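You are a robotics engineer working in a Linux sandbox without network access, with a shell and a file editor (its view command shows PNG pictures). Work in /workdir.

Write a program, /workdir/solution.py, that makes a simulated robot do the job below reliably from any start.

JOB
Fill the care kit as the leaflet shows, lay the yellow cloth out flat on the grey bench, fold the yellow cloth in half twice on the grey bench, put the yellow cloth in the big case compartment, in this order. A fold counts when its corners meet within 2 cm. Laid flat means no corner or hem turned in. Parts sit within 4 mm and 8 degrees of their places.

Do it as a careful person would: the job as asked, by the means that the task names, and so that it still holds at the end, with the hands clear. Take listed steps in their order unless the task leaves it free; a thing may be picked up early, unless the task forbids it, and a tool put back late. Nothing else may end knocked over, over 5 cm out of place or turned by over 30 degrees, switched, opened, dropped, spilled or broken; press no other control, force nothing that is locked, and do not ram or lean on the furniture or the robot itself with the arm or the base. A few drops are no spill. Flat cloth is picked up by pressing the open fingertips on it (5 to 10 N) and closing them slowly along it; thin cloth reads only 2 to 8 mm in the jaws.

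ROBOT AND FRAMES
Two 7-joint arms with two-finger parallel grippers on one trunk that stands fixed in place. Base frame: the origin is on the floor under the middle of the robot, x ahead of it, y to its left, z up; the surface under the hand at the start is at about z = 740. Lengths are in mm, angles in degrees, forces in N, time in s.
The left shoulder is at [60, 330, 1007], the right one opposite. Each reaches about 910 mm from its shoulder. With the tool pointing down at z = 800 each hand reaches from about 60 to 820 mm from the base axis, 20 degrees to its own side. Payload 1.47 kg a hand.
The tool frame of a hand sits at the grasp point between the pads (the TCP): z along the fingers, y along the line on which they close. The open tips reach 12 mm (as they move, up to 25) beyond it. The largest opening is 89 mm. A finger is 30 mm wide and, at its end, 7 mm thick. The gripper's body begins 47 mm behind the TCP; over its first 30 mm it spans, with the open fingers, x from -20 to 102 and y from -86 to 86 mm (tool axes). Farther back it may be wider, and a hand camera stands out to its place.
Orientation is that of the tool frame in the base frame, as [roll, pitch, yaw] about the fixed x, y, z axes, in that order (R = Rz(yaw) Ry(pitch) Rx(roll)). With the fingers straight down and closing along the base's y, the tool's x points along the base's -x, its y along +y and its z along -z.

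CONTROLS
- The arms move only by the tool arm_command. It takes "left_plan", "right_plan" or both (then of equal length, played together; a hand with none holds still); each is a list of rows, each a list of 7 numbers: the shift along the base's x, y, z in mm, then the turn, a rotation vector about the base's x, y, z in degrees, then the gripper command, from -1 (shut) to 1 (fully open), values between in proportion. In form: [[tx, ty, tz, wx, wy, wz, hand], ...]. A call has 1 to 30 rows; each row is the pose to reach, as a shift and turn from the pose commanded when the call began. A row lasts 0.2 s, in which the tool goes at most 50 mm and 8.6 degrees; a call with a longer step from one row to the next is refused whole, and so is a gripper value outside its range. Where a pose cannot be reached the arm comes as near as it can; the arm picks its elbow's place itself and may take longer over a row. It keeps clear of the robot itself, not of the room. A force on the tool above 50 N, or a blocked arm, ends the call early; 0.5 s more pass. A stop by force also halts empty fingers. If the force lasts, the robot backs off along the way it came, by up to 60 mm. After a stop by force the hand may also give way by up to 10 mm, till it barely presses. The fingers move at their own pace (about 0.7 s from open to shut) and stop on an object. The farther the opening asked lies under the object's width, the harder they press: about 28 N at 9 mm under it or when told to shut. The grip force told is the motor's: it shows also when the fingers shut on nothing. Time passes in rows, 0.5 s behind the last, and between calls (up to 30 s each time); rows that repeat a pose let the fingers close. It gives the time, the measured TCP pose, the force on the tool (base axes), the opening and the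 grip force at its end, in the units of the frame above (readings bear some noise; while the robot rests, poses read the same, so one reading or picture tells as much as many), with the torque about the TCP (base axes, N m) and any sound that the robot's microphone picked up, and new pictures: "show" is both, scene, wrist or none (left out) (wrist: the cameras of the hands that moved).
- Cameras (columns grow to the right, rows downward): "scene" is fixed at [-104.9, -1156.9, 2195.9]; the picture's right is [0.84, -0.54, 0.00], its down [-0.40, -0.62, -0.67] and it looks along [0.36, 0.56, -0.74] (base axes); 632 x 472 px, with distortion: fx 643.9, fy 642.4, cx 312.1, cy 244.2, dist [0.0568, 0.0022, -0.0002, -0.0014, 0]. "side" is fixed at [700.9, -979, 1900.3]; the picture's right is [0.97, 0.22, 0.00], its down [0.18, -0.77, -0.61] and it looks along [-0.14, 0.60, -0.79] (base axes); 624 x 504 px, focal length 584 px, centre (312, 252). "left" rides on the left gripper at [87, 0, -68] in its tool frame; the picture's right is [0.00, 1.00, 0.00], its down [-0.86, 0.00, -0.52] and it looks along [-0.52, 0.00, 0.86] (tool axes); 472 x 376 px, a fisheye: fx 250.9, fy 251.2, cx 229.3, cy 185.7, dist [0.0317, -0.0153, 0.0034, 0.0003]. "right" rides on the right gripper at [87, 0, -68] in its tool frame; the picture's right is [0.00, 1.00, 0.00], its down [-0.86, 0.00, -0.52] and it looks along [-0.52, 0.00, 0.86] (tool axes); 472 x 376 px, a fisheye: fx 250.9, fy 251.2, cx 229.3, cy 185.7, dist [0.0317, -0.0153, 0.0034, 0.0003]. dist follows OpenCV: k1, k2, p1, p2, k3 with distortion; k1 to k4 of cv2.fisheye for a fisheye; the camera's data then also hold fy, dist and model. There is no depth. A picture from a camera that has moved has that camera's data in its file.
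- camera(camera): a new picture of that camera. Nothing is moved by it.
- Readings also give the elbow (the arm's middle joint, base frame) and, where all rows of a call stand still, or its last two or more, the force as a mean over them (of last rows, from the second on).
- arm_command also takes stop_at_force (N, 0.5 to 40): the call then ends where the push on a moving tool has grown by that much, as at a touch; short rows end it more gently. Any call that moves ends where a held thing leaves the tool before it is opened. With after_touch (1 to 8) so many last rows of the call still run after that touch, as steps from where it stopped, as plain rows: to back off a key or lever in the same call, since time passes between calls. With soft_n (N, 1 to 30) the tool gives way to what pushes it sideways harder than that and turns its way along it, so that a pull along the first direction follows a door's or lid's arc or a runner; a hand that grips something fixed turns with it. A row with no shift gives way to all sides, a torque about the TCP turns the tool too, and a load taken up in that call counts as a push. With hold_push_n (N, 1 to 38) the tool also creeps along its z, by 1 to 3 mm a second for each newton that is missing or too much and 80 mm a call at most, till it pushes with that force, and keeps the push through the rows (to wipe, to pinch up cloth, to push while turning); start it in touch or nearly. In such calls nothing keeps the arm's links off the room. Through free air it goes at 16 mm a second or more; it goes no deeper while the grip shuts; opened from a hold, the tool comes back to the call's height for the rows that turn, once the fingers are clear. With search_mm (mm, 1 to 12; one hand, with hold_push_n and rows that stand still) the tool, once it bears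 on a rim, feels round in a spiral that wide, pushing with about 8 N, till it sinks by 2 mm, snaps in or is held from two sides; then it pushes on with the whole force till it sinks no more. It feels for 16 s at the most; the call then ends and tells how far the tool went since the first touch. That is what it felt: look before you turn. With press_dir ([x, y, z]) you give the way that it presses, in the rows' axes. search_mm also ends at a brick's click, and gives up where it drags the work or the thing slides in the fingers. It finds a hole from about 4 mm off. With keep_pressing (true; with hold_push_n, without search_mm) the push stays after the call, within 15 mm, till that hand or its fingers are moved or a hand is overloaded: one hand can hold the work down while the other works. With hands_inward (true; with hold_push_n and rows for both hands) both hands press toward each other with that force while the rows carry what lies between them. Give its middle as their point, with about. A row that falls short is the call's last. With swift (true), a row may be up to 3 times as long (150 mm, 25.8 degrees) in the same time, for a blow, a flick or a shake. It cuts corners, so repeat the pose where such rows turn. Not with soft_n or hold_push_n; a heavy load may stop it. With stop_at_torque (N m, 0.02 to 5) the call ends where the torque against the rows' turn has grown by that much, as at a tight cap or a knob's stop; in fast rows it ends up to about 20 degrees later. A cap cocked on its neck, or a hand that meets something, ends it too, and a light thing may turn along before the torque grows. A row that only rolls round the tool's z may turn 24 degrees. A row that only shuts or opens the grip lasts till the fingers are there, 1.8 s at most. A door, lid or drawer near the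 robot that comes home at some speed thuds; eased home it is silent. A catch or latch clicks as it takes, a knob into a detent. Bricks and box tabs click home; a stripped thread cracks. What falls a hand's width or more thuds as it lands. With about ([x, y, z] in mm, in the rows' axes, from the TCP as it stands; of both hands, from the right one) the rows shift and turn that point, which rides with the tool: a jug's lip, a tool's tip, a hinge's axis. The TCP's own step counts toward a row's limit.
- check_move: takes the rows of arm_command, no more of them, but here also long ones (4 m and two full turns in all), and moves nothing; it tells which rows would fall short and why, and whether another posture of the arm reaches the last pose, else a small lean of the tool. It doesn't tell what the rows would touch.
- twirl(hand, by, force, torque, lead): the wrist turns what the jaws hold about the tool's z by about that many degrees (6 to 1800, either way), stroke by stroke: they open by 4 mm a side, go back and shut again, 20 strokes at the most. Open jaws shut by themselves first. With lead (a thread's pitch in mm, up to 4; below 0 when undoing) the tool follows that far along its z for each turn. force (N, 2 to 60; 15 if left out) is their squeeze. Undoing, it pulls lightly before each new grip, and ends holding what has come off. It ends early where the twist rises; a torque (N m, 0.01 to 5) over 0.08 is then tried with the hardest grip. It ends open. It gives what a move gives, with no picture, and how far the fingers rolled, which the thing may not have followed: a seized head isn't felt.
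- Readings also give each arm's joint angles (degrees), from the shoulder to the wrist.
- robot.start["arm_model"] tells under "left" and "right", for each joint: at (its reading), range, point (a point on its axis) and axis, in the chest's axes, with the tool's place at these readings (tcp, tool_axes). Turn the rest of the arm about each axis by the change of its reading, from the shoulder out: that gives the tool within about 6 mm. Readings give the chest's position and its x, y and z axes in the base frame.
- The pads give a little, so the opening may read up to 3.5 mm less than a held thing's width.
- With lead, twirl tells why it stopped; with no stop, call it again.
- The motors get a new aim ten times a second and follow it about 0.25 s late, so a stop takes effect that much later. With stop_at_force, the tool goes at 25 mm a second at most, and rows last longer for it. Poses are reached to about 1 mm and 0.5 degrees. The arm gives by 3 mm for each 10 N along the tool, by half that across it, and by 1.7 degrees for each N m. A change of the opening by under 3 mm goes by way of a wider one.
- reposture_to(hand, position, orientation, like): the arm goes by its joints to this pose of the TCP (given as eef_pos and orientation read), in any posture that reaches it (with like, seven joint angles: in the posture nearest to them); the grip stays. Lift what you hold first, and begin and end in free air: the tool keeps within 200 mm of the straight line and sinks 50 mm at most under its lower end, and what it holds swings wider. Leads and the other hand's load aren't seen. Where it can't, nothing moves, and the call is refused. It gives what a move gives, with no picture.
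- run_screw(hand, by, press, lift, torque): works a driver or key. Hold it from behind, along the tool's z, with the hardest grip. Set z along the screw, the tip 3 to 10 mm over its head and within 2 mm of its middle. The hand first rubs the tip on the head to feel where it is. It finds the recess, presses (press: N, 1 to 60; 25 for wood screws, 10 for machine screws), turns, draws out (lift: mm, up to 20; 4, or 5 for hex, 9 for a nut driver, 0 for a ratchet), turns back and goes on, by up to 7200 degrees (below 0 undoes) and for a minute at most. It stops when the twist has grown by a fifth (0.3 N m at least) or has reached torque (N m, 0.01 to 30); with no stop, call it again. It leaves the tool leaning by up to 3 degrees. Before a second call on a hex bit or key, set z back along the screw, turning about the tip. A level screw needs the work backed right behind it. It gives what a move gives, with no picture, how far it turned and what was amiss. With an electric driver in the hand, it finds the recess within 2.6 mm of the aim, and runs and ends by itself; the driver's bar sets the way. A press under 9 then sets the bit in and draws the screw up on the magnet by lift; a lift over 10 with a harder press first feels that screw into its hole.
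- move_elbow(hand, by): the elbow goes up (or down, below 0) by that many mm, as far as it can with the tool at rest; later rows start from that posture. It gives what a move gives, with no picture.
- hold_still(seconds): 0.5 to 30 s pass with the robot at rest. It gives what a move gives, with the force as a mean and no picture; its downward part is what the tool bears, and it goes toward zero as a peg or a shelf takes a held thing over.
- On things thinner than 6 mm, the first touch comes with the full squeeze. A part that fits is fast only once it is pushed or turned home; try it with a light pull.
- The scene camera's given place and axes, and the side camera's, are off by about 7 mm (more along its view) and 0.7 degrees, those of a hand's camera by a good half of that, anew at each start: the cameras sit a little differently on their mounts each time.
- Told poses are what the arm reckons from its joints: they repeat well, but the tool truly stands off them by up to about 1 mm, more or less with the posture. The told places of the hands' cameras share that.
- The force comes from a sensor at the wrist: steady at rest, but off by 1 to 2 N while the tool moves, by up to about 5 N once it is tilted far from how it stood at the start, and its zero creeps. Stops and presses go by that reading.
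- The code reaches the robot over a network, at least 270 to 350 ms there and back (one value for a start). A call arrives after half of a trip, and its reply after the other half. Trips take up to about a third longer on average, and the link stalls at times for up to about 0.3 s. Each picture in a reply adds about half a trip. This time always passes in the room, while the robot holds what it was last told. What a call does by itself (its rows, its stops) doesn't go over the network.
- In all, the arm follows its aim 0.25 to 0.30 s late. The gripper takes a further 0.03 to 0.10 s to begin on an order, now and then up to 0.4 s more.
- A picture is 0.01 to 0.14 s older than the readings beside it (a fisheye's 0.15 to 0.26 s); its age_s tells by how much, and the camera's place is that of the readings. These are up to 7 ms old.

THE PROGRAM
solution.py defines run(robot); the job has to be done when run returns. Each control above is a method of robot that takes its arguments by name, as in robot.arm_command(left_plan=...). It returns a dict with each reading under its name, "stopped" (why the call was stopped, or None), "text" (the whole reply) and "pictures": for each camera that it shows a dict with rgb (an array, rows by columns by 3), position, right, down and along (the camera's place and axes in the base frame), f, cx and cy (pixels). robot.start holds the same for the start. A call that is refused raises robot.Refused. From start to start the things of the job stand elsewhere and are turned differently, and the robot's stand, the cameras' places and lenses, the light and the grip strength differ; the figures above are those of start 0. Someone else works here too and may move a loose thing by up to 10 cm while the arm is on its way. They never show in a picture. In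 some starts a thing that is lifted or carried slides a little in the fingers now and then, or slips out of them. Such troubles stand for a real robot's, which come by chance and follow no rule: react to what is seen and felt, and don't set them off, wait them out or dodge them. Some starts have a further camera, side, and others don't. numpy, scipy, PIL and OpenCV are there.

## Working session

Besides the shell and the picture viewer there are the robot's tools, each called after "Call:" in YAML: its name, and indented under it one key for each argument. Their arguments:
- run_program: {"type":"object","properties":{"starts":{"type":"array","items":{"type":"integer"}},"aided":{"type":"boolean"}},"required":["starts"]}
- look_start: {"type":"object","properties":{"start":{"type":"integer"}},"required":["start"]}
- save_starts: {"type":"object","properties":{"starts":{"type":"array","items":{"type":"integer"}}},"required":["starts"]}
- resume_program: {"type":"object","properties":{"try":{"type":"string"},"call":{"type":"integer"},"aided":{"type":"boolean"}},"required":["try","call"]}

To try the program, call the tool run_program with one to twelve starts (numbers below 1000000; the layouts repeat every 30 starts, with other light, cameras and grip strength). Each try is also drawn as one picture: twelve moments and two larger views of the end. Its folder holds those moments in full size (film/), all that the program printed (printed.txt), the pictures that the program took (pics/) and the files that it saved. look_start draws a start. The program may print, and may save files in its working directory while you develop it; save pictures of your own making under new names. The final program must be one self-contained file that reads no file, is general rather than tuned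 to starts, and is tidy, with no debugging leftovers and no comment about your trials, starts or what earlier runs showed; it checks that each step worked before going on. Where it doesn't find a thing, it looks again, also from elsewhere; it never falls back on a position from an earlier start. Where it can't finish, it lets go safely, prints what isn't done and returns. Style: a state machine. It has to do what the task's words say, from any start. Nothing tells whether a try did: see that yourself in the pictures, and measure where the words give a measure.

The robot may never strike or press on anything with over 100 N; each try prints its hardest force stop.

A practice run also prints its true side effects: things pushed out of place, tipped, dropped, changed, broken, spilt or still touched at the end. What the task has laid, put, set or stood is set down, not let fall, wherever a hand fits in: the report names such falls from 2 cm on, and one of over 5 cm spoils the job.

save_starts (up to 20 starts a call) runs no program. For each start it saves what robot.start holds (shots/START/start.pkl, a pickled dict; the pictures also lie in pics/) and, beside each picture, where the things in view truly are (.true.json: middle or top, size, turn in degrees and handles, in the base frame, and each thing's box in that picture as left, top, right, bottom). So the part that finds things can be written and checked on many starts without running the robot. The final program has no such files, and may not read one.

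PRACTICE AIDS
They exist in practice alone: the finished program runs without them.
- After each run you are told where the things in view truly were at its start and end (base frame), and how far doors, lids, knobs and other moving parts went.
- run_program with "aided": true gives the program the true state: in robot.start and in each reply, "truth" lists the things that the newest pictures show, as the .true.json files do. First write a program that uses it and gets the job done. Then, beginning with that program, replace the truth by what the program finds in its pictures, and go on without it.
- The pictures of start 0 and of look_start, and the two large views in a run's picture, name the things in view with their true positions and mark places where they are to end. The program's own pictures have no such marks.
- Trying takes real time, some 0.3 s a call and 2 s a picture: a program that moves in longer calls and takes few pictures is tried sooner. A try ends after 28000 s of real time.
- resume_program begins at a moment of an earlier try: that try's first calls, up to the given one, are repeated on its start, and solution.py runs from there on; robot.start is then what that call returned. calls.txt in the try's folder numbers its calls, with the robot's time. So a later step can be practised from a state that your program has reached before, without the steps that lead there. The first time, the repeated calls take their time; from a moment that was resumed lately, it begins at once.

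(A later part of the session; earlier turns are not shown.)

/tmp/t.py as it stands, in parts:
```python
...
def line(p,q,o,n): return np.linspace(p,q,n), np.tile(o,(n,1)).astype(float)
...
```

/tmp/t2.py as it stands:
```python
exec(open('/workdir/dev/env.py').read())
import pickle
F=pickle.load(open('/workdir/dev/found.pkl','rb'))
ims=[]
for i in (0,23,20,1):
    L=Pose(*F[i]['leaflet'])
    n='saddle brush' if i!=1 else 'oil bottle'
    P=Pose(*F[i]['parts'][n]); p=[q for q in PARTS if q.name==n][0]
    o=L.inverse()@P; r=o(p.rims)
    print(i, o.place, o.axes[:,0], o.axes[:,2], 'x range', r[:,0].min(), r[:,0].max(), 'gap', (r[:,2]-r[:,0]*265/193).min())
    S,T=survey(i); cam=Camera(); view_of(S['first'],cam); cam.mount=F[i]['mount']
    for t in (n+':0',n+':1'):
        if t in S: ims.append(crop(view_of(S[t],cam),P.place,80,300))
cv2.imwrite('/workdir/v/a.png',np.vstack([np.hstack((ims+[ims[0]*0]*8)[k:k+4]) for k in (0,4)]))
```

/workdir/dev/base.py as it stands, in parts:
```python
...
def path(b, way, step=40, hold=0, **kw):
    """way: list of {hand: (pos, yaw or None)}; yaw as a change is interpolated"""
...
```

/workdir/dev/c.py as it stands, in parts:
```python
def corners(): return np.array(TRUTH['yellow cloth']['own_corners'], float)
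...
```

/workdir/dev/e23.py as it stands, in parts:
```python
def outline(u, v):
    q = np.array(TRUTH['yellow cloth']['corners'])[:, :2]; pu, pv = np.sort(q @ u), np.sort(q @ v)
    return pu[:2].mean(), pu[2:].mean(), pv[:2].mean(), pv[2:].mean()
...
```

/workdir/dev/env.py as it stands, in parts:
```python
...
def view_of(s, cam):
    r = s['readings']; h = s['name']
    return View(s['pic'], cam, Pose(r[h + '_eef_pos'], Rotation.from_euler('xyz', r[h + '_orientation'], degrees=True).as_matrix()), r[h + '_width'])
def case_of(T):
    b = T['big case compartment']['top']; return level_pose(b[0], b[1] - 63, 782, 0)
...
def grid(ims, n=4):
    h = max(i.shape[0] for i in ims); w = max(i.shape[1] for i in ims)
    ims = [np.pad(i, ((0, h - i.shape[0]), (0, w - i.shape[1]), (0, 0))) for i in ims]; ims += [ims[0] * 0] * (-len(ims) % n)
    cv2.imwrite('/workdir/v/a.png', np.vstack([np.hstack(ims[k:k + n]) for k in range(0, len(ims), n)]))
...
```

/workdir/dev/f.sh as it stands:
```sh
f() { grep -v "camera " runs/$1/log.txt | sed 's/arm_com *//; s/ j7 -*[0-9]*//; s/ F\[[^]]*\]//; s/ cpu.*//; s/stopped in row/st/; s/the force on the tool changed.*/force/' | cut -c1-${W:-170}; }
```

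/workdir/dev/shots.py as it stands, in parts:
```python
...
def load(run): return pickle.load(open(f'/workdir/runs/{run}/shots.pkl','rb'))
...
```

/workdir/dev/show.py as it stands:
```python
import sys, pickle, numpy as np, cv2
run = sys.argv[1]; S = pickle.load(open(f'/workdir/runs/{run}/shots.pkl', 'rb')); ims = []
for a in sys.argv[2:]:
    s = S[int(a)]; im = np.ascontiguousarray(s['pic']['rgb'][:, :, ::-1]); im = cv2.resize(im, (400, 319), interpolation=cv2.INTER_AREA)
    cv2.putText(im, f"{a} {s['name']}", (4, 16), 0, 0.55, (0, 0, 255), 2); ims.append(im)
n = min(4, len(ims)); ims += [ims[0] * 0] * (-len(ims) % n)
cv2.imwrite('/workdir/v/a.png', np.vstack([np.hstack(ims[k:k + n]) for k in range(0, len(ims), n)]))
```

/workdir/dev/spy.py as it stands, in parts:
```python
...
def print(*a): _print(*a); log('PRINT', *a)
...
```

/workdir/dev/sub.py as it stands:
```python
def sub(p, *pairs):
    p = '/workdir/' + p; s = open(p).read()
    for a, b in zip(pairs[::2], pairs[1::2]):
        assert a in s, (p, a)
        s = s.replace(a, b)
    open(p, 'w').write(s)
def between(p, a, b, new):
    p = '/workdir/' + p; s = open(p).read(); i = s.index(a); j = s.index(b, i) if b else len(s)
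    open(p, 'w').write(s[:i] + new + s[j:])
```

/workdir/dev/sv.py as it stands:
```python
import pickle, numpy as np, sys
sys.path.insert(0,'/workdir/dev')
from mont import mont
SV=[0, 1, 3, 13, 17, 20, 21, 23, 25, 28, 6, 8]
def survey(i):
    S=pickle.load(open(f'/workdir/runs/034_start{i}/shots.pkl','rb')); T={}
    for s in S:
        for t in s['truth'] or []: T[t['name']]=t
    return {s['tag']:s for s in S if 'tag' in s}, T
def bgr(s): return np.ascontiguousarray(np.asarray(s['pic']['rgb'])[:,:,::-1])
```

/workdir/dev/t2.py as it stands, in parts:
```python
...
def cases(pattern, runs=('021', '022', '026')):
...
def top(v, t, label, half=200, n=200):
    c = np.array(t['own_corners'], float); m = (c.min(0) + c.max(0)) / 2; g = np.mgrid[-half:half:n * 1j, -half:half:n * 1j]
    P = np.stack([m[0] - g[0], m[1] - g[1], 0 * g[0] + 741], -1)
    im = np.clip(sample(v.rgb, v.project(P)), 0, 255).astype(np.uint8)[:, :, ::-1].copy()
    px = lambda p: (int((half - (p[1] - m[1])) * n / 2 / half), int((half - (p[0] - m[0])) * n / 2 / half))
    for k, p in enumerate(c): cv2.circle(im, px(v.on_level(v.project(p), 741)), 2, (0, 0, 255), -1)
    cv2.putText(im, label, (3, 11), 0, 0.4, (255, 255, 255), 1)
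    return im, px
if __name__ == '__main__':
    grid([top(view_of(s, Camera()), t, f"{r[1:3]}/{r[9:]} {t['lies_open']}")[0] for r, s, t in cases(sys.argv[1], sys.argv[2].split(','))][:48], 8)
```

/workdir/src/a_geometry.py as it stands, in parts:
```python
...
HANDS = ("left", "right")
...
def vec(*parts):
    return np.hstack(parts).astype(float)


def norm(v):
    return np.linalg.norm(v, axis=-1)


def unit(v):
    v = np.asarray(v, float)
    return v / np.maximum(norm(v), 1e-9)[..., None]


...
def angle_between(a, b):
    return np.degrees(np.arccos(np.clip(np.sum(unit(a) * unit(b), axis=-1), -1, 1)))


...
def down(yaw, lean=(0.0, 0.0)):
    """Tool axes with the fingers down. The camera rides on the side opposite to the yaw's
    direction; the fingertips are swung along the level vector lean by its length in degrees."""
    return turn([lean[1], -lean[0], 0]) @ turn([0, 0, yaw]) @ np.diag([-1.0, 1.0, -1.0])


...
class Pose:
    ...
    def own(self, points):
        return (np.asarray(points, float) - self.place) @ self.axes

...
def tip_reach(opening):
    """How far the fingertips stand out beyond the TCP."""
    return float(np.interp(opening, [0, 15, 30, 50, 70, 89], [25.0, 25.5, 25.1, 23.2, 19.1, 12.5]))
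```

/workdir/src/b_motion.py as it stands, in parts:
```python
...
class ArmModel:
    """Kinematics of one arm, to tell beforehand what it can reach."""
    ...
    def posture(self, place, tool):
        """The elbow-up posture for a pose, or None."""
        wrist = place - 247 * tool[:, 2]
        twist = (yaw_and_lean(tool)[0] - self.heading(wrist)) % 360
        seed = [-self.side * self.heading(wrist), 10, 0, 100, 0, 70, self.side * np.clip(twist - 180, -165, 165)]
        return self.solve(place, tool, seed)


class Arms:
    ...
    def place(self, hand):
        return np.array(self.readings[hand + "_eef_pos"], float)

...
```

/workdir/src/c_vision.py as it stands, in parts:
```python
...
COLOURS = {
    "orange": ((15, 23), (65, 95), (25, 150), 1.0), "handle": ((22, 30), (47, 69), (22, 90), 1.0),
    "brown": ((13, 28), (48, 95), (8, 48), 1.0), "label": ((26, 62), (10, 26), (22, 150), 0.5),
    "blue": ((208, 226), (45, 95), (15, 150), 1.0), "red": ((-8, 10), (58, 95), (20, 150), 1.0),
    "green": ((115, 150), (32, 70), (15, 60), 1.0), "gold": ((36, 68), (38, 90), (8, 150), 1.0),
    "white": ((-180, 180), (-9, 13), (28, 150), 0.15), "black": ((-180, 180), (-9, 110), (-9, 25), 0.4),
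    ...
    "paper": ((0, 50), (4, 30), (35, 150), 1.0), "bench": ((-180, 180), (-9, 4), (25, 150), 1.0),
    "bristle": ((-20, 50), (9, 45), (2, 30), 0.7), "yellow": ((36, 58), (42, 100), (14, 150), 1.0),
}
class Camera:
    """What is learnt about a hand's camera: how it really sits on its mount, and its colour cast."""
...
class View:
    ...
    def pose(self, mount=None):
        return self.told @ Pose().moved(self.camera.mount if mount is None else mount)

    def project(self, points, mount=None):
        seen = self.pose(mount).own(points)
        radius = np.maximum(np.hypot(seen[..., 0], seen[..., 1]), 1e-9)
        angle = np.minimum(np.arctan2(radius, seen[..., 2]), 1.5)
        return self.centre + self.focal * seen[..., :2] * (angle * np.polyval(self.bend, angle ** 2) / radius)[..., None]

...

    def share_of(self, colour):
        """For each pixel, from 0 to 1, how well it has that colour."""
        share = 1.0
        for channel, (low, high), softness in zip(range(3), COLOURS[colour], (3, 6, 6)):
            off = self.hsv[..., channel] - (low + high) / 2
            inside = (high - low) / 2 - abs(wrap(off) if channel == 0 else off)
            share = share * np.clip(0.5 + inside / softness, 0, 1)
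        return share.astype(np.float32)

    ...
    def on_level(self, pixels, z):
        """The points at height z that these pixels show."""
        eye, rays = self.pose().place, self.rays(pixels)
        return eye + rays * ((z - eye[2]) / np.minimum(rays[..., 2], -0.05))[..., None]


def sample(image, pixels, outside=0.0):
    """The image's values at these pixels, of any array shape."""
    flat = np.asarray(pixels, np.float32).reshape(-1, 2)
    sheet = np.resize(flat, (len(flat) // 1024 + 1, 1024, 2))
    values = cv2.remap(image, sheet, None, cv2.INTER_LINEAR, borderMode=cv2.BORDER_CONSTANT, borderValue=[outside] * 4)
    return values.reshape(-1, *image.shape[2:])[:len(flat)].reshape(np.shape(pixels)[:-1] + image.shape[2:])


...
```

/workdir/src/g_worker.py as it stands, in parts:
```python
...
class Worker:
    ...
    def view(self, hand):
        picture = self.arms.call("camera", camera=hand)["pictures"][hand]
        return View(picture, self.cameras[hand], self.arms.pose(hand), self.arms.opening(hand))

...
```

View /workdir/v/a.png

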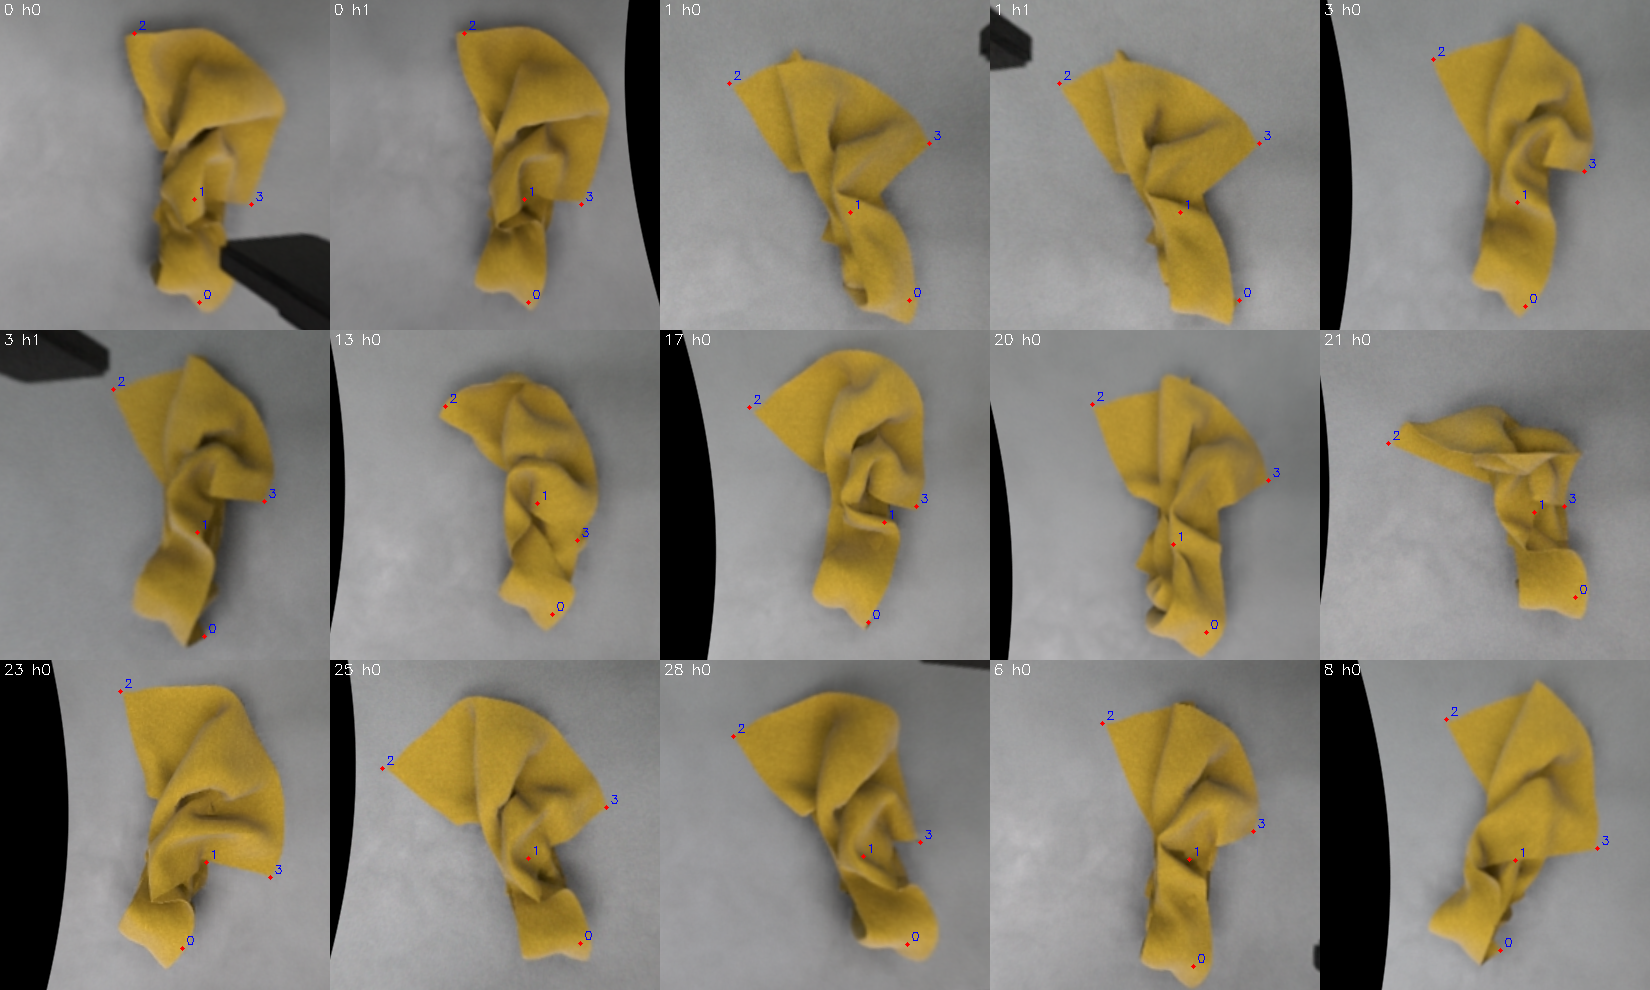

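```bash
cd /workdir; export OMP_NUM_THREADS=1; cat > dev/t3.py <<'E'
exec(open('/workdir/dev/env.py').read())
import json
L = {}
for i in range(30):
    f = glob.glob(f'/workdir/shots/{i}/pics/*scene.true.json')
    if not f: continue
    T = {t['name']: t for g in glob.glob(f'/workdir/shots/{i}/pics/*.true.json') for t in json.load(open(g))['things']}
    L[i] = T
if __name__ == '__main__':
    st = pickle.load(open('/workdir/shots/0/start.pkl', 'rb')); M = {h: ArmModel(st, h) for h in HANDS}
    def ok(h, tip, R, w=0): return M[h].posture(vec(tip) - tip_reach(w) * R[:, 2], R) is not None
    for i, T in L.items():
        cx, cy = np.round(case_of(T).place[:2]); c = np.array(T['yellow cloth']['own_corners']); ye = cy + 845; R = down(180, (0, -55))
        xs = [x for x in range(int(cx - 70), 720, 10) if all(ok('left', t, R) for t in ((x, ye + 85, 830), (x, ye + 98, 730), (x, ye + 80, 725), (x, ye, 740)))
              and ok('left', (x, ye - 245, 752), down(180, (0, 38))) and ok('left', (x, ye - 120, 860), down(180))]
        lay = [ok('left', (cx + 12, cy - 22, 897), R), ok('left', (cx + 12, cy - 10, 925), R), ok('left', (cx + 12, cy + 114, 770), down(180, (0, -28)))]
        print(i, cx, cy, 'x', xs[:1], xs[-1:], [int(v) for v in lay], 'c2', c[2].astype(int), 'c3', c[3].astype(int), 'c0', c[0].astype(int), 'top', T['yellow cloth']['top_z'])
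E
python dev/t3.py; grep -n "shot\|CLOTH\|GAP\|WIDTH" runs/041_start5/log.txt | cut -c1-150 | head -40
```

```text
0 343.0 -400.0 x [273] [613] [1, 1, 1] c2 [568 227 741] c3 [397 110 741] c0 [300 163 742] top 791.0
1 443.0 -300.0 x [373] [513] [1, 1, 1] c2 [669 381 741] c3 [609 181 741] c0 [452 201 741] top 795.0
2 493.0 -350.0 x [423] [563] [1, 1, 1] c2 [778 366 741] c3 [702 161 741] c0 [567 182 741] top 802.0
3 343.0 -250.0 x [273] [443] [1, 1, 1] c2 [658 398 741] c3 [546 247 741] c0 [412 306 742] top 798.0
4 343.0 -350.0 x [273] [563] [1, 1, 1] c2 [630 296 741] c3 [515 183 741] c0 [388 267 741] top 796.0
5 343.0 -250.0 x [273] [443] [1, 1, 1] c2 [642 427 741] c3 [497 283 740] c0 [380 367 741] top 796.0
6 343.0 -350.0 x [273] [563] [1, 1, 1] c2 [582 349 741] c3 [474 198 741] c0 [339 258 741] top 800.0
7 343.0 -250.0 x [273] [443] [1, 1, 1] c2 [533 431 741] c3 [502 311 741] c0 [313 317 741] top 806.0
8 443.0 -200.0 x [] [] [1, 1, 1] c2 [670 416 741] c3 [541 265 741] c0 [439 361 741] top 794.0
9 393.0 -350.0 x [323] [563] [1, 1, 1] c2 [579 331 741] c3 [498 148 741] c0 [377 167 743] top 800.0
10 443.0 -250.0 x [373] [443] [1, 1, 1] c2 [711 487 743] c3 [573 340 752] c0 [476 339 741] top 796.0
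11 443.0 -250.0 x [373] [443] [1, 1, 1] c2 [724 424 741] c3 [580 282 741] c0 [483 390 741] top 791.0
12 393.0 -250.0 x [323] [443] [1, 1, 1] c2 [674 318 741] c3 [466 239 746] c0 [396 292 743] top 799.0
13 343.0 -350.0 x [273] [563] [1, 1, 1] c2 [612 372 741] c3 [484 254 788] c0 [404 265 741] top 804.0
14 343.0 -300.0 x [273] [513] [1, 1, 1] c2 [590 396 741] c3 [469 352 753] c0 [370 306 741] top 807.0
15 443.0 -350.0 x [373] [563] [1, 1, 1] c2 [694 371 741] c3 [620 192 741] c0 [471 251 741] top 797.0
16 343.0 -350.0 x [273] [563] [1, 1, 1] c2 [572 340 741] c3 [494 154 741] c0 [381 152 741] top 797.0
17 443.0 -350.0 x [373] [563] [1, 1, 1] c2 [659 425 741] c3 [560 258 741] c0 [445 306 742] top 798.0
18 393.0 -250.0 x [323] [443] [1, 1, 1] c2 [580 461 741] c3 [465 305 760] c0 [379 286 741] top 800.0
19 343.0 -250.0 x [273] [443] [1, 1, 1] c2 [626 398 741] c3 [470 259 751] c0 [376 277 741] top 797.0
20 393.0 -250.0 x [323] [443] [1, 1, 1] c2 [694 396 741] c3 [618 220 741] c0 [466 282 741] top 802.0
21 393.0 -300.0 x [323] [513] [1, 1, 1] c2 [571 411 741] c3 [509 238 750] c0 [418 224 741] top 817.0
22 443.0 -250.0 x [373] [443] [1, 1, 1] c2 [657 418 741] c3 [552 258 741] c0 [414 295 741] top 793.0
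23 393.0 -250.0 x [323] [443] [1, 1, 1] c2 [641 418 741] c3 [455 268 741] c0 [384 356 741] top 799.0
24 393.0 -350.0 x [323] [563] [1, 1, 1] c2 [621 301 741] c3 [529 127 741] c0 [416 183 741] top 800.0
25 343.0 -250.0 x [273] [443] [1, 1, 1] c2 [529 440 741] c3 [490 216 741] c0 [354 242 741] top 803.0
26 443.0 -250.0 x [373] [443] [1, 1, 1] c2 [632 410 741] c3 [504 231 748] c0 [412 252 741] top 803.0
27 343.0 -400.0 x [273] [613] [1, 1, 1] c2 [566 307 741] c3 [435 150 741] c0 [337 167 741] top 795.0
28 393.0 -350.0 x [323] [563] [1, 1, 1] c2 [611 309 741] c3 [506 127 748] c0 [404 135 741] top 809.0
29 343.0 -400.0 x [273] [613] [1, 1, 1] c2 [606 336 741] c3 [525 160 741] c0 [391 187 741] top 788.0
1:  #1 [None r2] camera left shot1 
2:CLOTH before [[340, 10, 744], [343, 324, 742], [339, 330, 741], [341, 17, 742]] 0.51 752.0
3:GAP before {'03': 7, '12': 7, '01': 314, '23': 313, '02': 320, '13': 307}
9:  #7 [176.1 r6] arm_com  shot2 L [416.5, 514.9, 1000.2] y-90 j7 66 w88.9 F[-0.6, 0.5, -0.2] 
10:CLOTH at edge [[337, 305, 744], [342, 618, 737], [338, 623, 732], [337, 311, 742]] 0.51 750.0
11:GAP at edge {'03': 6, '12': 8, '01': 313, '23': 312, '02': 318, '13': 307}
14:  #9 [184.7 r13] arm_com  shot3 L [415.7, 589.2, 782.0] y180 j7 -72 w79.9 F[-1.2, 0.3, 1.3] 
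15:  #10 [187.9 r25] arm_com  shot4 L [416.5, 618.8, 757.6] y180 j7 -73 w2.9 F[-1.7, -1.6, 9.9] 
16:WIDTH 2.9
17:CLOTH gripped [[337, 307, 744], [345, 620, 741], [341, 627, 740], [337, 312, 742]] 0.51 758.0
18:  #11 [191.3 r37] arm_com  shot5 L [415.0, 467.4, 884.4] y-180 j7 -28 w2.2 F[-0.5, 0.1, 0.8] 
19:CLOTH mid [[337, 309, 744], [344, 481, 875], [343, 492, 879], [337, 314, 742]] 0.3 887.0
20:  #12 [196.1 r48] arm_com  shot6 L [415.0, 312.8, 771.5] y180 j7 61 w2.2 F[-0.1, 0.2, -0.3] 
21:CLOTH down [[335, 311, 743], [348, 298, 755], [341, 300, 760], [335, 316, 742]] 0.25 774.0
22:GAP down {'03': 5, '12': 8, '01': 21, '23': 24, '02': 21, '13': 25}
25:  #15 [205.1 r11] arm_com  shot7 L [414.5, 423.7, 1000.2] y-90 j7 76 w88.9 F[-0.7, 0.1, 0.4] 
26:CLOTH fold2 [[334, 311, 742], [344, 296, 742], [338, 297, 748], [335, 316, 741]] 0.26 758.0
27:GAP fold2 {'03': 5, '12': 8, '01': 18, '23': 20, '02': 15, '13': 21}
32:  #20 [219.3 r9] arm_com  shot8 L [363.6, 159.8, 999.7] y-90 j7 107 w88.9 F[-0.5, 0.2, 0.2] 
33:CLOTH back [[322, 198, 742], [307, 188, 742], [309, 194, 748], [327, 198, 741]] 0.27 758.0
34:GAP back {'03': 5, '12': 8, '01': 18, '23': 19, '02': 14, '13': 22}
37:  #23 [228.1 r10] arm_com  shot9 R [386.7, 63.2, 778.7] y-180 j7 -31 w40.0 F[-0.4, 0.3, -0.3] 
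38:  #24 [230.5 r15] arm_com  shot10 R [388.7, 46.6, 770.5] y-180 j7 -35 w2.2 F[-0.7, 0.9, 3.4] 
39:WIDTH 2.2
40:  #25 [237.5 r75] arm_com  shot11 R [343.2, -261.4, 791.2] y-180 j7 -34 w2.2 F[-0.4, 0.2, -0.1] 
41:CLOTH in [[374, -45, 743], [265, -118, 760], [261, -122, 764], [379, -47, 741]] 0.3 798.0
44:  #28 [245.0 r6] arm_com  shot12 R [342.4, -227.3, 949.9] y90 j7 106 w14.0 F[-0.1, 0.0, -0.1] 
45:CLOTH case [[374, -45, 742], [266, -118, 760], [261, -122, 764], [379, -47, 741]] 0.31 796.0
46:GAP case {'03': 5, '12': 7, '01': 131, '23': 141, '02': 138, '13': 134}
```

```bash
cd /workdir; export OMP_NUM_THREADS=1; cat > dev/t4.py <<'E'
exec(open('/workdir/dev/env.py').read())
st = pickle.load(open('/workdir/shots/0/start.pkl', 'rb')); M = {h: ArmModel(st, h) for h in HANDS}
print(M['left'].low, M['left'].high)
def ok(e, tilt, w, yaw=180):
    R = down(yaw, (0, -tilt)); across = R[:, 1] * np.sign(R[2, 1])
    return M['left'].posture(vec(e) + across * w / 2 - tip_reach(w) * R[:, 2], R)
for ye in (595, 645):
  for tilt in (55, 48, 40):
    print(ye, tilt, [max([x for x in range(300, 720, 10) if ok((x, ye + dy, z), tilt, w) is not None] or [0]) for dy, z, w in ((75, 830, 80), (75, 720, 80), (60, 697, 80), (45, 697, 80), (4, 697, 80), (4, 740, 80), (4, 740, 0))])
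print(ok((380, 645 + 60, 697), 55, 80))
E
python dev/t4.py; python dev/show.py 041_start5 2 3 4 7
```

```text
[-175. -116. -175.   -3. -175.  -95. -175.] [175. 118. 175. 181. 175. 178. 175.]
595 55 [520, 520, 530, 550, 590, 600, 560]
595 48 [550, 550, 570, 580, 620, 620, 590]
595 40 [580, 590, 600, 610, 650, 650, 620]
645 55 [450, 450, 470, 490, 540, 550, 500]
645 48 [490, 490, 510, 530, 570, 580, 540]
645 40 [530, 540, 550, 570, 610, 610, 580]
[-63.99  63.35   4.84  65.67  20.4  100.53 -65.42]
```

View /workdir/v/a.png

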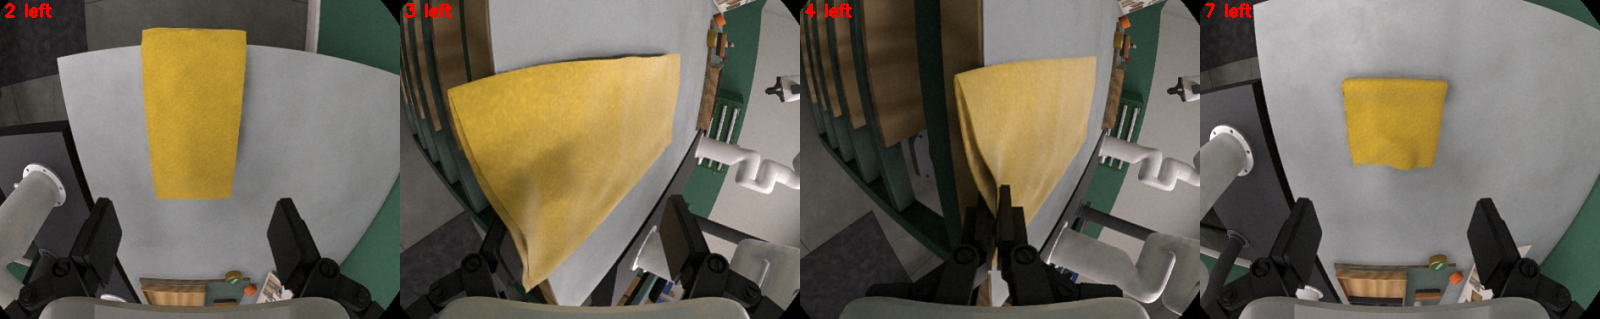

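```bash
cd /workdir; export OMP_NUM_THREADS=1; for r in runs/026_*; do echo -n "$r "; grep -h "SPAN\|CLOTH \(flat1\|fetched\|missed\|A\|B\) \|WIDTH\|TROUBLE" $r/log.txt | sed 's/\[\[.*\]\]//; s/CLOTH //; s/WIDTH //' | head -12 | tr '\n' '|' | cut -c1-230; echo; done; grep -B2 -A2 SPAN runs/026_start5/log.txt runs/026_start9/log.txt | cut -c1-260; python - <<'E'
exec(open('/workdir/dev/t3.py').read().split("if __name__")[0])
print([k for k in L[0]])
n=[k for k in L[0] if 'leaf' in k][0]
print([(np.round(np.array(T[n]['centre'][:2])-case_of(T).place[:2]).astype(int).tolist(), round(T[n].get('yaw',0))) for T in L.values() if n in T])
E
```

```text
runs/026_start1 [0.8]|missed  0.27 795.0|[0.0]|missed  0.28 795.0|[1.6]|fetched  0.45 793.0|[2.0, 1.2]|SPAN 273.90114326311704|flat1  0.29 771.0|TROUBLE not flat|

runs/026_start12 [2.0]|fetched  0.43 792.0|[2.3, 2.0]|SPAN 261.50007476634465|flat1  0.9 757.0|A  1.0 748.0|[2.0, 2.0]|[2.9, 2.0]|[3.2, 1.6]|[12.0, 4.0]|[2.0, 6.0]|

runs/026_start15 [0.0]|missed  0.25 797.0|[1.5]|fetched  0.61 786.0|[2.4, 1.5]|SPAN 267.40221286595323|flat1  0.95 752.0|A  0.98 748.0|[2.0, 2.0]|[26.0, 26.4]|[5.3, 11.6]|[2.0, 2.0]|

runs/026_start16 [1.7]|fetched  0.49 788.0|[2.3, 2.1]|SPAN 266.10016538032465|flat1  0.67 780.0|TROUBLE not flat|

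runs/026_start19 [2.7]|fetched  0.36 790.0|[11.7, 1.5]|SPAN 263.7001668520062|flat1  0.92 771.0|A  0.97 751.0|B  0.99 747.0|[0.0, 1.2]|[0.0, 2.7]|[2.1, 2.4]|[2.1, 2.1]|[2.1, 0.9]|

runs/026_start20 [0.0]|missed  0.27 801.0|[1.6]|fetched  0.49 790.0|[2.0, 1.6]|SPAN 258.90152887441025|flat1  0.96 752.0|A  1.0 746.0|[2.0, 2.0]|[30.0, 29.6]|[1.6, 2.7]|[2.3, 2.0]|

runs/026_start24 [1.5]|fetched  0.28 789.0|[0.0, 1.5]|missed  0.28 788.0|[1.9, 1.5]|SPAN 262.7000186081125|flat1  0.84 772.0|A  0.97 749.0|B  0.98 748.0|[0.0, 0.0]|[25.5, 25.9]|[1.9, 1.9]|

runs/026_start3 [2.0]|fetched  0.26 787.0|[0.0, 1.5]|missed  0.26 786.0|[1.2, 2.0]|SPAN 277.9017611780526|TROUBLE stopped in row 18 (left hand): the held thing left the tool; the commanded pose is now the measured one|

runs/026_start4 [1.6]|fetched  0.54 785.0|[1.9, 0.0]|missed  0.53 784.0|[1.9, 1.6]|SPAN 279.00028070161613|flat1  0.92 760.0|A  0.93 760.0|B  0.95 755.0|A  0.93 769.0|B  0.97 758.0|[1.9, 1.9]|

runs/026_start5 [2.2]|fetched  0.58 791.0|[2.5, 1.4]|SPAN 259.40000000000003|flat1  0.92 759.0|A  0.97 757.0|B  0.98 747.0|[2.2, 2.2]|[10.8, 3.2]|[2.2, 3.2]|[2.2, 4.7]|[2.5, 3.6]|

runs/026_start6 [1.8]|fetched  0.6 783.0|[2.4, 1.8]|SPAN 262.0|flat1  0.93 759.0|A  1.0 746.0|[0.0, 0.0]|[2.1, 2.1]|[0.0, 2.1]|[0.0, 1.8]|[3.1, 0.0]|

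runs/026_start9 [1.7]|fetched  0.47 796.0|[2.0, 2.0]|SPAN 255.90154638718724|flat1  0.85 778.0|A  0.97 748.0|B  0.98 746.0|[2.0, 2.0]|[29.1, 29.7]|[3.1, 3.1]|[2.8, 2.0]|[2.0, 1.7]|

runs/026_start5/log.txt-  #20 [63.9 r20] arm_com   L [218.6, 284.9, 1066.5] y-135 j7 63 w2.2 F[-0.4, 0.0, 0.3] R [218.8, 55.3, 1066.7] y135 j7 115 w1.4 F[0.0, 0.0, -0.1] 
runs/026_start5/log.txt-  #21 [66.1 r9] arm_com   L [218.6, 302.8, 1066.1] y-135 j7 61 w2.5 F[-0.1, -1.4, 0.1] R [218.6, 37.4, 1066.5] y135 j7 115 w1.4 F[-0.1, 1.6, 0.0] stopped in row 7 (left hand): the force on the tool changed by as much as w
runs/026_start5/log.txt:SPAN 259.40000000000003
runs/026_start5/log.txt-  #22 [70.7 r21] arm_com   L [540.1, 299.4, 768.6] y-135 j7 43 w2.2 F[-0.4, -0.3, 0.4] R [540.4, 40.2, 769.0] y135 j7 72 w1.4 F[0.0, 0.4, 0.6] 
runs/026_start5/log.txt-  #23 [74.6 r14] arm_com   L [540.4, 299.3, 764.0] y-135 j7 43 w50.0 F[-0.9, 0.3, 4.6] R [540.0, 39.8, 764.6] y135 j7 72 w50.4 F[-0.7, -0.4, 2.9] 
--
runs/026_start9/log.txt-  #20 [64.6 r24] arm_com   L [236.1, 185.6, 1069.1] y-135 j7 73 w2.0 F[0.1, 0.0, 0.0] R [236.6, -45.0, 1067.2] y135 j7 107 w2.0 F[0.3, -0.2, -0.2] 
runs/026_start9/log.txt-  #21 [66.6 r9] arm_com   L [237.1, 200.7, 1069.1] y-135 j7 71 w2.0 F[0.5, -0.5, -0.2] R [236.2, -61.2, 1066.6] y134 j7 106 w2.0 F[0.3, 0.8, 0.0] stopped in row 6 (left hand): the force on the tool changed by as much as w
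runs/026_start9/log.txt:SPAN 255.90154638718724
runs/026_start9/log.txt-  #22 [71.0 r19] arm_com   L [557.8, 198.5, 768.6] y-135 j7 62 w2.0 F[0.2, 0.2, 0.5] R [558.4, -57.4, 769.3] y135 j7 64 w2.0 F[0.0, -0.1, 0.6] 
runs/026_start9/log.txt-  #23 [75.1 r16] arm_com   L [557.3, 198.5, 764.1] y-135 j7 62 w50.7 F[-0.9, 0.1, 4.4] R [558.9, -57.9, 763.7] y135 j7 63 w50.4 F[-0.3, -0.2, 3.5] 
['wax tin', 'round sponge', 'oil bottle', 'grease tub', 'paint bottle', 'saddle brush', 'yellow cloth', 'grey bench', 'big case compartment', 'care kit work board', 'care kit case']Traceback (most recent call last):
  File "<stdin>", line 3, in <module>
IndexError: list index out of range
```

```bash
cd /workdir; export OMP_NUM_THREADS=1; python - <<'E'
exec(open('/workdir/dev/env.py').read())
S = pickle.load(open('/workdir/runs/036_start8/shots.pkl', 'rb'))
out=[]
for s in S:
    if s['name'] in HANDS:
        v = view_of(s, Camera()); out.append(v.hand_pose.own(v.told.place).round(1).tolist())
print(out[:30])
E
grep -n -A9 "STATE seat_part" runs/036_start8/log.txt | sed 's/arm_com *//; s/ j7 -*[0-9]*//' | cut -c1-170 | head -24
```

```text
[[87.1, 0.2, -67.6], [88.1, 0.3, -67.4], [86.4, 0.8, -67.8], [86.2, 0.7, -68.1], [86.1, -0.4, -67.5], [87.1, -0.7, -67.4], [87.0, -0.3, -67.4], [87.2, -0.4, -67.5], [86.5, 0.7, -67.7], [86.6, 0.6, -67.8], [86.4, 0.2, -67.5], [86.0, 0.7, -67.6], [85.8, 0.5, -67.5], [85.7, 0.3, -68.0], [86.1, -0.2, -67.8], [86.2, 0.1, -67.2], [86.1, 0.5, -68.1], [85.9, 0.4, -67.3], [85.7, 0.6, -67.7], [86.5, 0.1, -67.8], [86.1, -0.2, -67.6], [86.3, -0.3, -68.7], [86.4, -0.3, -68.3], [85.6, -0.0, -68.1], [86.0, -0.6, -67.3], [86.0, 1.0, -67.7], [86.3, -0.0, -68.2], [86.5, -0.7, -67.1], [86.1, 0.7, -67.6], [85.9, -0.1, -67.8]]
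36:STATE seat_part
37-  #27 [62.6 r9] R [380.5, -325.1, 835.4] y145 w54.4 F[0.4, 0.1, -0.7] 
38-  #28 [None r3] camera right shot13 
39-     fit wax tin [-0.  -0.3  0.5] [-0.1 -0.2  0. ] share 0.55 trust 0.55
40-     fit wax tin [-0.6  0.2  2.9] [2. 3. 0.] share 0.63 trust 0.63
41-     fit wax tin [-0.7  0.5 -1.4] [-1.6 -2.2 -0. ] share 0.26 trust 0.20
42-     fit wax tin [-0.4 -0.1  2.7] [6.6 9.3 0. ] share 0.64 trust 0.64
43-     fit wax tin [-0.5  0.1  1.4] [-2.9 -4.   0. ] share 0.63 trust 0.53
44-   > see_load [ 0.7  0.3 22.2] planned [ 0.   0.  23.4] [ 380.9 -325.7  813.2] t0 TRUE [380.0, -325.0, 812.0] t0 cpu0.1
45-     fit case [-0.4 -0.5 -0. ] [ 0.  0. -0.] share 0.92 
--
63:STATE seat_part
64-  #40 [83.7 r6] R [449.5, -329.8, 837.7] y139 w40.3 F[-0.2, -0.5, -0.4] 
65-  #41 [None r2] camera right shot16 
66-     fit round sponge [ 0.7 -0.6 -1.1] [-0.7 -0.8  0. ] share 0.94 trust 0.94
67-     fit round sponge [ 0.6 -0.4  2.6] [-0.4 -0.5  0. ] share 0.93 trust 0.93
68-     fit round sponge [ 0.4 -0.3  6.2] [-0.2 -0.3  0. ] share 0.94 trust 0.94
69-     fit round sponge [ 0.5 -0.4  1.8] [5.4 6.2 0. ] share 0.94 trust 0.94
70-     fit round sponge [ 1.1 -0.9  1.6] [-3.2 -3.7  0. ] share 0.84 trust 0.84
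71-   > see_load [ 1.6 -0.  23.6] planned [ 0.   0.  23.1] [ 450.8 -330.9  814.1] t1 TRUE [451.0, -330.0, 814.0] t0 cpu0.1
72-     fit case [ 0.7 -0.2 -0. ] [ 0.  0. -0.] share 0.95 
--
90:STATE seat_part
91-  #53 [105.9 r6] R [510.3, -329.7, 844.2] y140 w29.6 F[0.2, 0.1, -0.5] 
```

```bash
cd /workdir; cat > src/f_cloth.py <<'E'


# --------------------------------------------------------------------- cloth

SIDE = 312.0


def cross(a, b):
    return a[..., 0] * b[..., 1] - a[..., 1] * b[..., 0]


def left_of(direction):
    return vec(-direction[1], direction[0])


def fit_line(points):
    """A point on the line that fits these points best, and its direction, from the first toward the last."""
    x, y, *middle = cv2.fitLine(np.float32(points), cv2.DIST_HUBER, 0.8, 0.01, 0.01).ravel()
    return vec(middle), vec(x, y) * np.sign(vec(x, y) @ (points[-1] - points[0]) + 1e-9)


def meeting(one, other):
    """Where two lines meet."""
    return one[0] + one[1] * cross(other[0] - one[0], other[1]) / (cross(one[1], other[1]) + 1e-9)


@dataclass(eq=False)
class Tip:
    """A pointed place of the cloth's outline. Its merit, up to 1, tells how much it is like a bare corner."""
    place: np.ndarray
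    outward: np.ndarray
    merit: float


class Outline:
    """The cloth's outline in one view, cast on a level: points 1 mm apart that run anticlockwise."""

    def __init__(self, view, z, region):
        self.eye, self.z, self.area = view.pose().place, z, 0.0
        yellow = cv2.resize(view.share_of("yellow", 25) * view.clear, None, fx=3, fy=3, interpolation=cv2.INTER_CUBIC)
        yellow = cv2.morphologyEx(np.uint8(yellow > 0.5), cv2.MORPH_OPEN, np.ones((4, 4), np.uint8))
        for contour in cv2.findContours(yellow, cv2.RETR_EXTERNAL, cv2.CHAIN_APPROX_NONE)[0]:
            points = view.on_level((contour[:, 0] - 1) / 3, z)[:, :2]
            area = cv2.contourArea(np.float32(points), True)
            if abs(area) > max(self.area, 4000) and region(points.mean(0)):
                self.area, self.points = abs(area), points[::int(np.sign(area))]
        if self.area:
            points = ndimage.gaussian_filter1d(self.points, 2, axis=0, mode="wrap")
            along = vec(0, np.cumsum(norm(np.diff(points, axis=0))))
            self.points = np.c_[tuple(np.interp(np.arange(along[-1]), along, column) for column in points.T)]
            margin = cv2.erode(view.clear, np.ones((7, 7)), borderValue=0)
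            self.seen = sample(margin, view.project(np.insert(self.points, 2, z, axis=1))) > 0.99

    def tips(self):
        """The outline's pointed places, rated by their angle, their sharpness and their straight sides."""
        back, ahead = (np.roll(self.points, -15 * way, 0) - np.roll(self.points, -3 * way, 0) for way in (-1, 1))
        angles = np.degrees(np.arctan2(cross(ahead, back), np.sum(ahead * back, -1))) % 360
        angles += 4 * norm(np.roll(self.points, 3, 0) - np.roll(self.points, -3, 0))
        found = []
        for k in np.flatnonzero((angles == ndimage.minimum_filter1d(angles, 25, mode="wrap")) & (angles < 160)):
            steps = [(k + way * np.arange(4, 70)) % len(self.points) for way in (-1, 1)]
            lines = [fit_line(self.points[side[:17]]) for side in steps]
            place, angle = meeting(*lines), angle_between(lines[0][1], lines[1][1])
            blunt = norm(self.points - place).min() * np.tan(np.radians(angle / 2))
            if blunt < 12 and angle > 25 and self.seen[np.hstack(steps)[np.r_[:10, 66:76]]].all():
                runs = [np.argmax(vec(abs(cross(self.points[side] - point, direction)) > 1.2 + np.arange(66) / 20, 1))
                        for side, (point, direction) in zip(steps, lines)]
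                shape = max(np.exp(-0.5 * ((angle - 88) / 15) ** 2), 0.35 * (angle < 90))
                merit = shape / (1 + (blunt / 5) ** 4) * np.prod(np.interp(runs, [15, 55], [0.6, 1]))
                found.append(Tip(place, -unit(lines[0][1] + lines[1][1]), merit))
        return found


class Cloth:
    """The cloth as two views show it."""

    def __init__(self, one, other):
        self.z, self.cover = one.z, min(one.area, other.area) / SIDE ** 2
        self.points = np.vstack([outline.points[outline.seen] for outline in (one, other)])
        self.middle = np.vstack([one.points, other.points]).mean(0)
        self.whole = min(one.seen.mean(), other.seen.mean()) > 0.93
        self.tips = sorted(self.matched_tips(one, other), key=lambda tip: -tip.merit)
        self.fit_sides()

    def matched_tips(self, one, other):
        """The tips that both views show. Their parallax gives their height; a raised one is seldom a corner."""
        others, base = other.tips(), other.eye[:2] - one.eye[:2]
        for tip in one.tips():
            for twin in others:
                shift = tip.place - twin.place
                parallax = shift @ unit(base)
                if abs(cross(unit(base), shift)) < 5 and -5 < parallax < 45 and tip.outward @ twin.outward > 0.85:
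                    share = max(parallax, 0) / (norm(base) + parallax)
                    place = vec(tip.place, self.z) + share * (one.eye - vec(tip.place, self.z))
                    low = np.interp(place[2] - self.z, [6, 14, 40], [1, 0.6, 0.25])
                    yield Tip(place, unit(tip.outward + twin.outward), np.sqrt(tip.merit * twin.merit) * low)
                    break

    def fit_sides(self):
        """Fits four straight sides to the outline. They give corners (anticlockwise) and lengths; ragged tells
        how far the outline strays from them, and clipped how far it stays short of a corner."""
        self.corners = np.float64(cv2.boxPoints(cv2.minAreaRect(np.float32(self.points))))
        for reach in (25, 10, 5):
            sides, lines = np.roll(self.corners, -1, 0) - self.corners, []
            for corner, side in zip(self.corners, sides):
                along = (self.points - corner) @ side / (side @ side)
                close = (abs(cross(unit(side), self.points - corner)) < reach) & (abs(along - 0.5) < 0.46)
                lines.append(fit_line(self.points[close]) if close.sum() > 40 else (corner, unit(side)))
            self.corners = np.array([meeting(lines[k - 1], lines[k]) for k in range(4)])
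        self.lengths = norm(np.roll(self.corners, -1, 0) - self.corners)
        self.ragged = np.min([abs(cross(direction, self.points - point)) for point, direction in lines], 0).max()
        self.clipped = max(norm(self.points - corner).min() for corner in self.corners)

    def frame(self, direction):
        """The middle of the four corners, the axis between two sides that runs nearest to a direction,
        and the cloth's length along that axis and across it."""
        halves = (self.corners + np.roll(self.corners, -1, 0)) / 2
        axes = halves - np.roll(halves, 2, 0)
        k = np.argmax(unit(axes) @ direction)
        return self.corners.mean(0), unit(axes[k]), norm(axes[k]), norm(axes[k - 1])
E
python - <<'E'
import sys; sys.path.insert(0,'/workdir/dev')
from sub import *
sub('src/c_vision.py', '''    def share_of(self, colour):
        """For each pixel, from 0 to 1, how well it has that colour."""
        share = 1.0
        for channel, (low, high), softness in zip(range(3), COLOURS[colour], (3, 6, 6)):''', '''    def share_of(self, colour, fade=6):
        """For each pixel, from 0 to 1, how well it has that colour; fade is the range of saturation in which that changes."""
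        share = 1.0
        for channel, (low, high), softness in zip(range(3), COLOURS[colour], (3, fade, 6)):''', '"yellow": ((36, 58), (42, 100), (14, 150), 1.0)', '"yellow": ((36, 58), (44, 150), (14, 150), 1.0)')
E
cat > dev/t5.py <<'E'
exec(open('/workdir/dev/t2.py').read().split("if __name__")[0])
def picture(v, cloth_like, t, label, half=200, n=200, tips=None, quad=None):
    im, px = top(v, t, label, half, n)
    for tip in tips or []:
        if tip.merit > 0.12:
            p = px(tip.place); q = px(tip.place[:2] + 18 * tip.outward); cv2.line(im, p, q, (255, 0, 0), 1)
            cv2.putText(im, f'{tip.merit*100:.0f}', (q[0] - 6, q[1] + 3), 0, 0.38, (0, 255, 0), 1)
    if quad is not None: cv2.polylines(im, [np.int32([px(p) for p in quad])], True, (255, 255, 0), 1)
    return im
if __name__ == '__main__':
    ims = []
    for r, s, t in cases(sys.argv[1], sys.argv[2].split(',')):
        v = view_of(s, Camera()); o = Outline(v, 742, lambda p: p[1] > -200)
        if o.area: ims.append(picture(v, o, t, f"{r[1:3]}/{r[9:]} {t['lies_open']}", 190, 230, o.tips()))
    grid(ims[:int(sys.argv[3])], 7)
E
export OMP_NUM_THREADS=1; python dev/t5.py "CLOTH fetched" 026,022 21
```

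```text
(no output)
```

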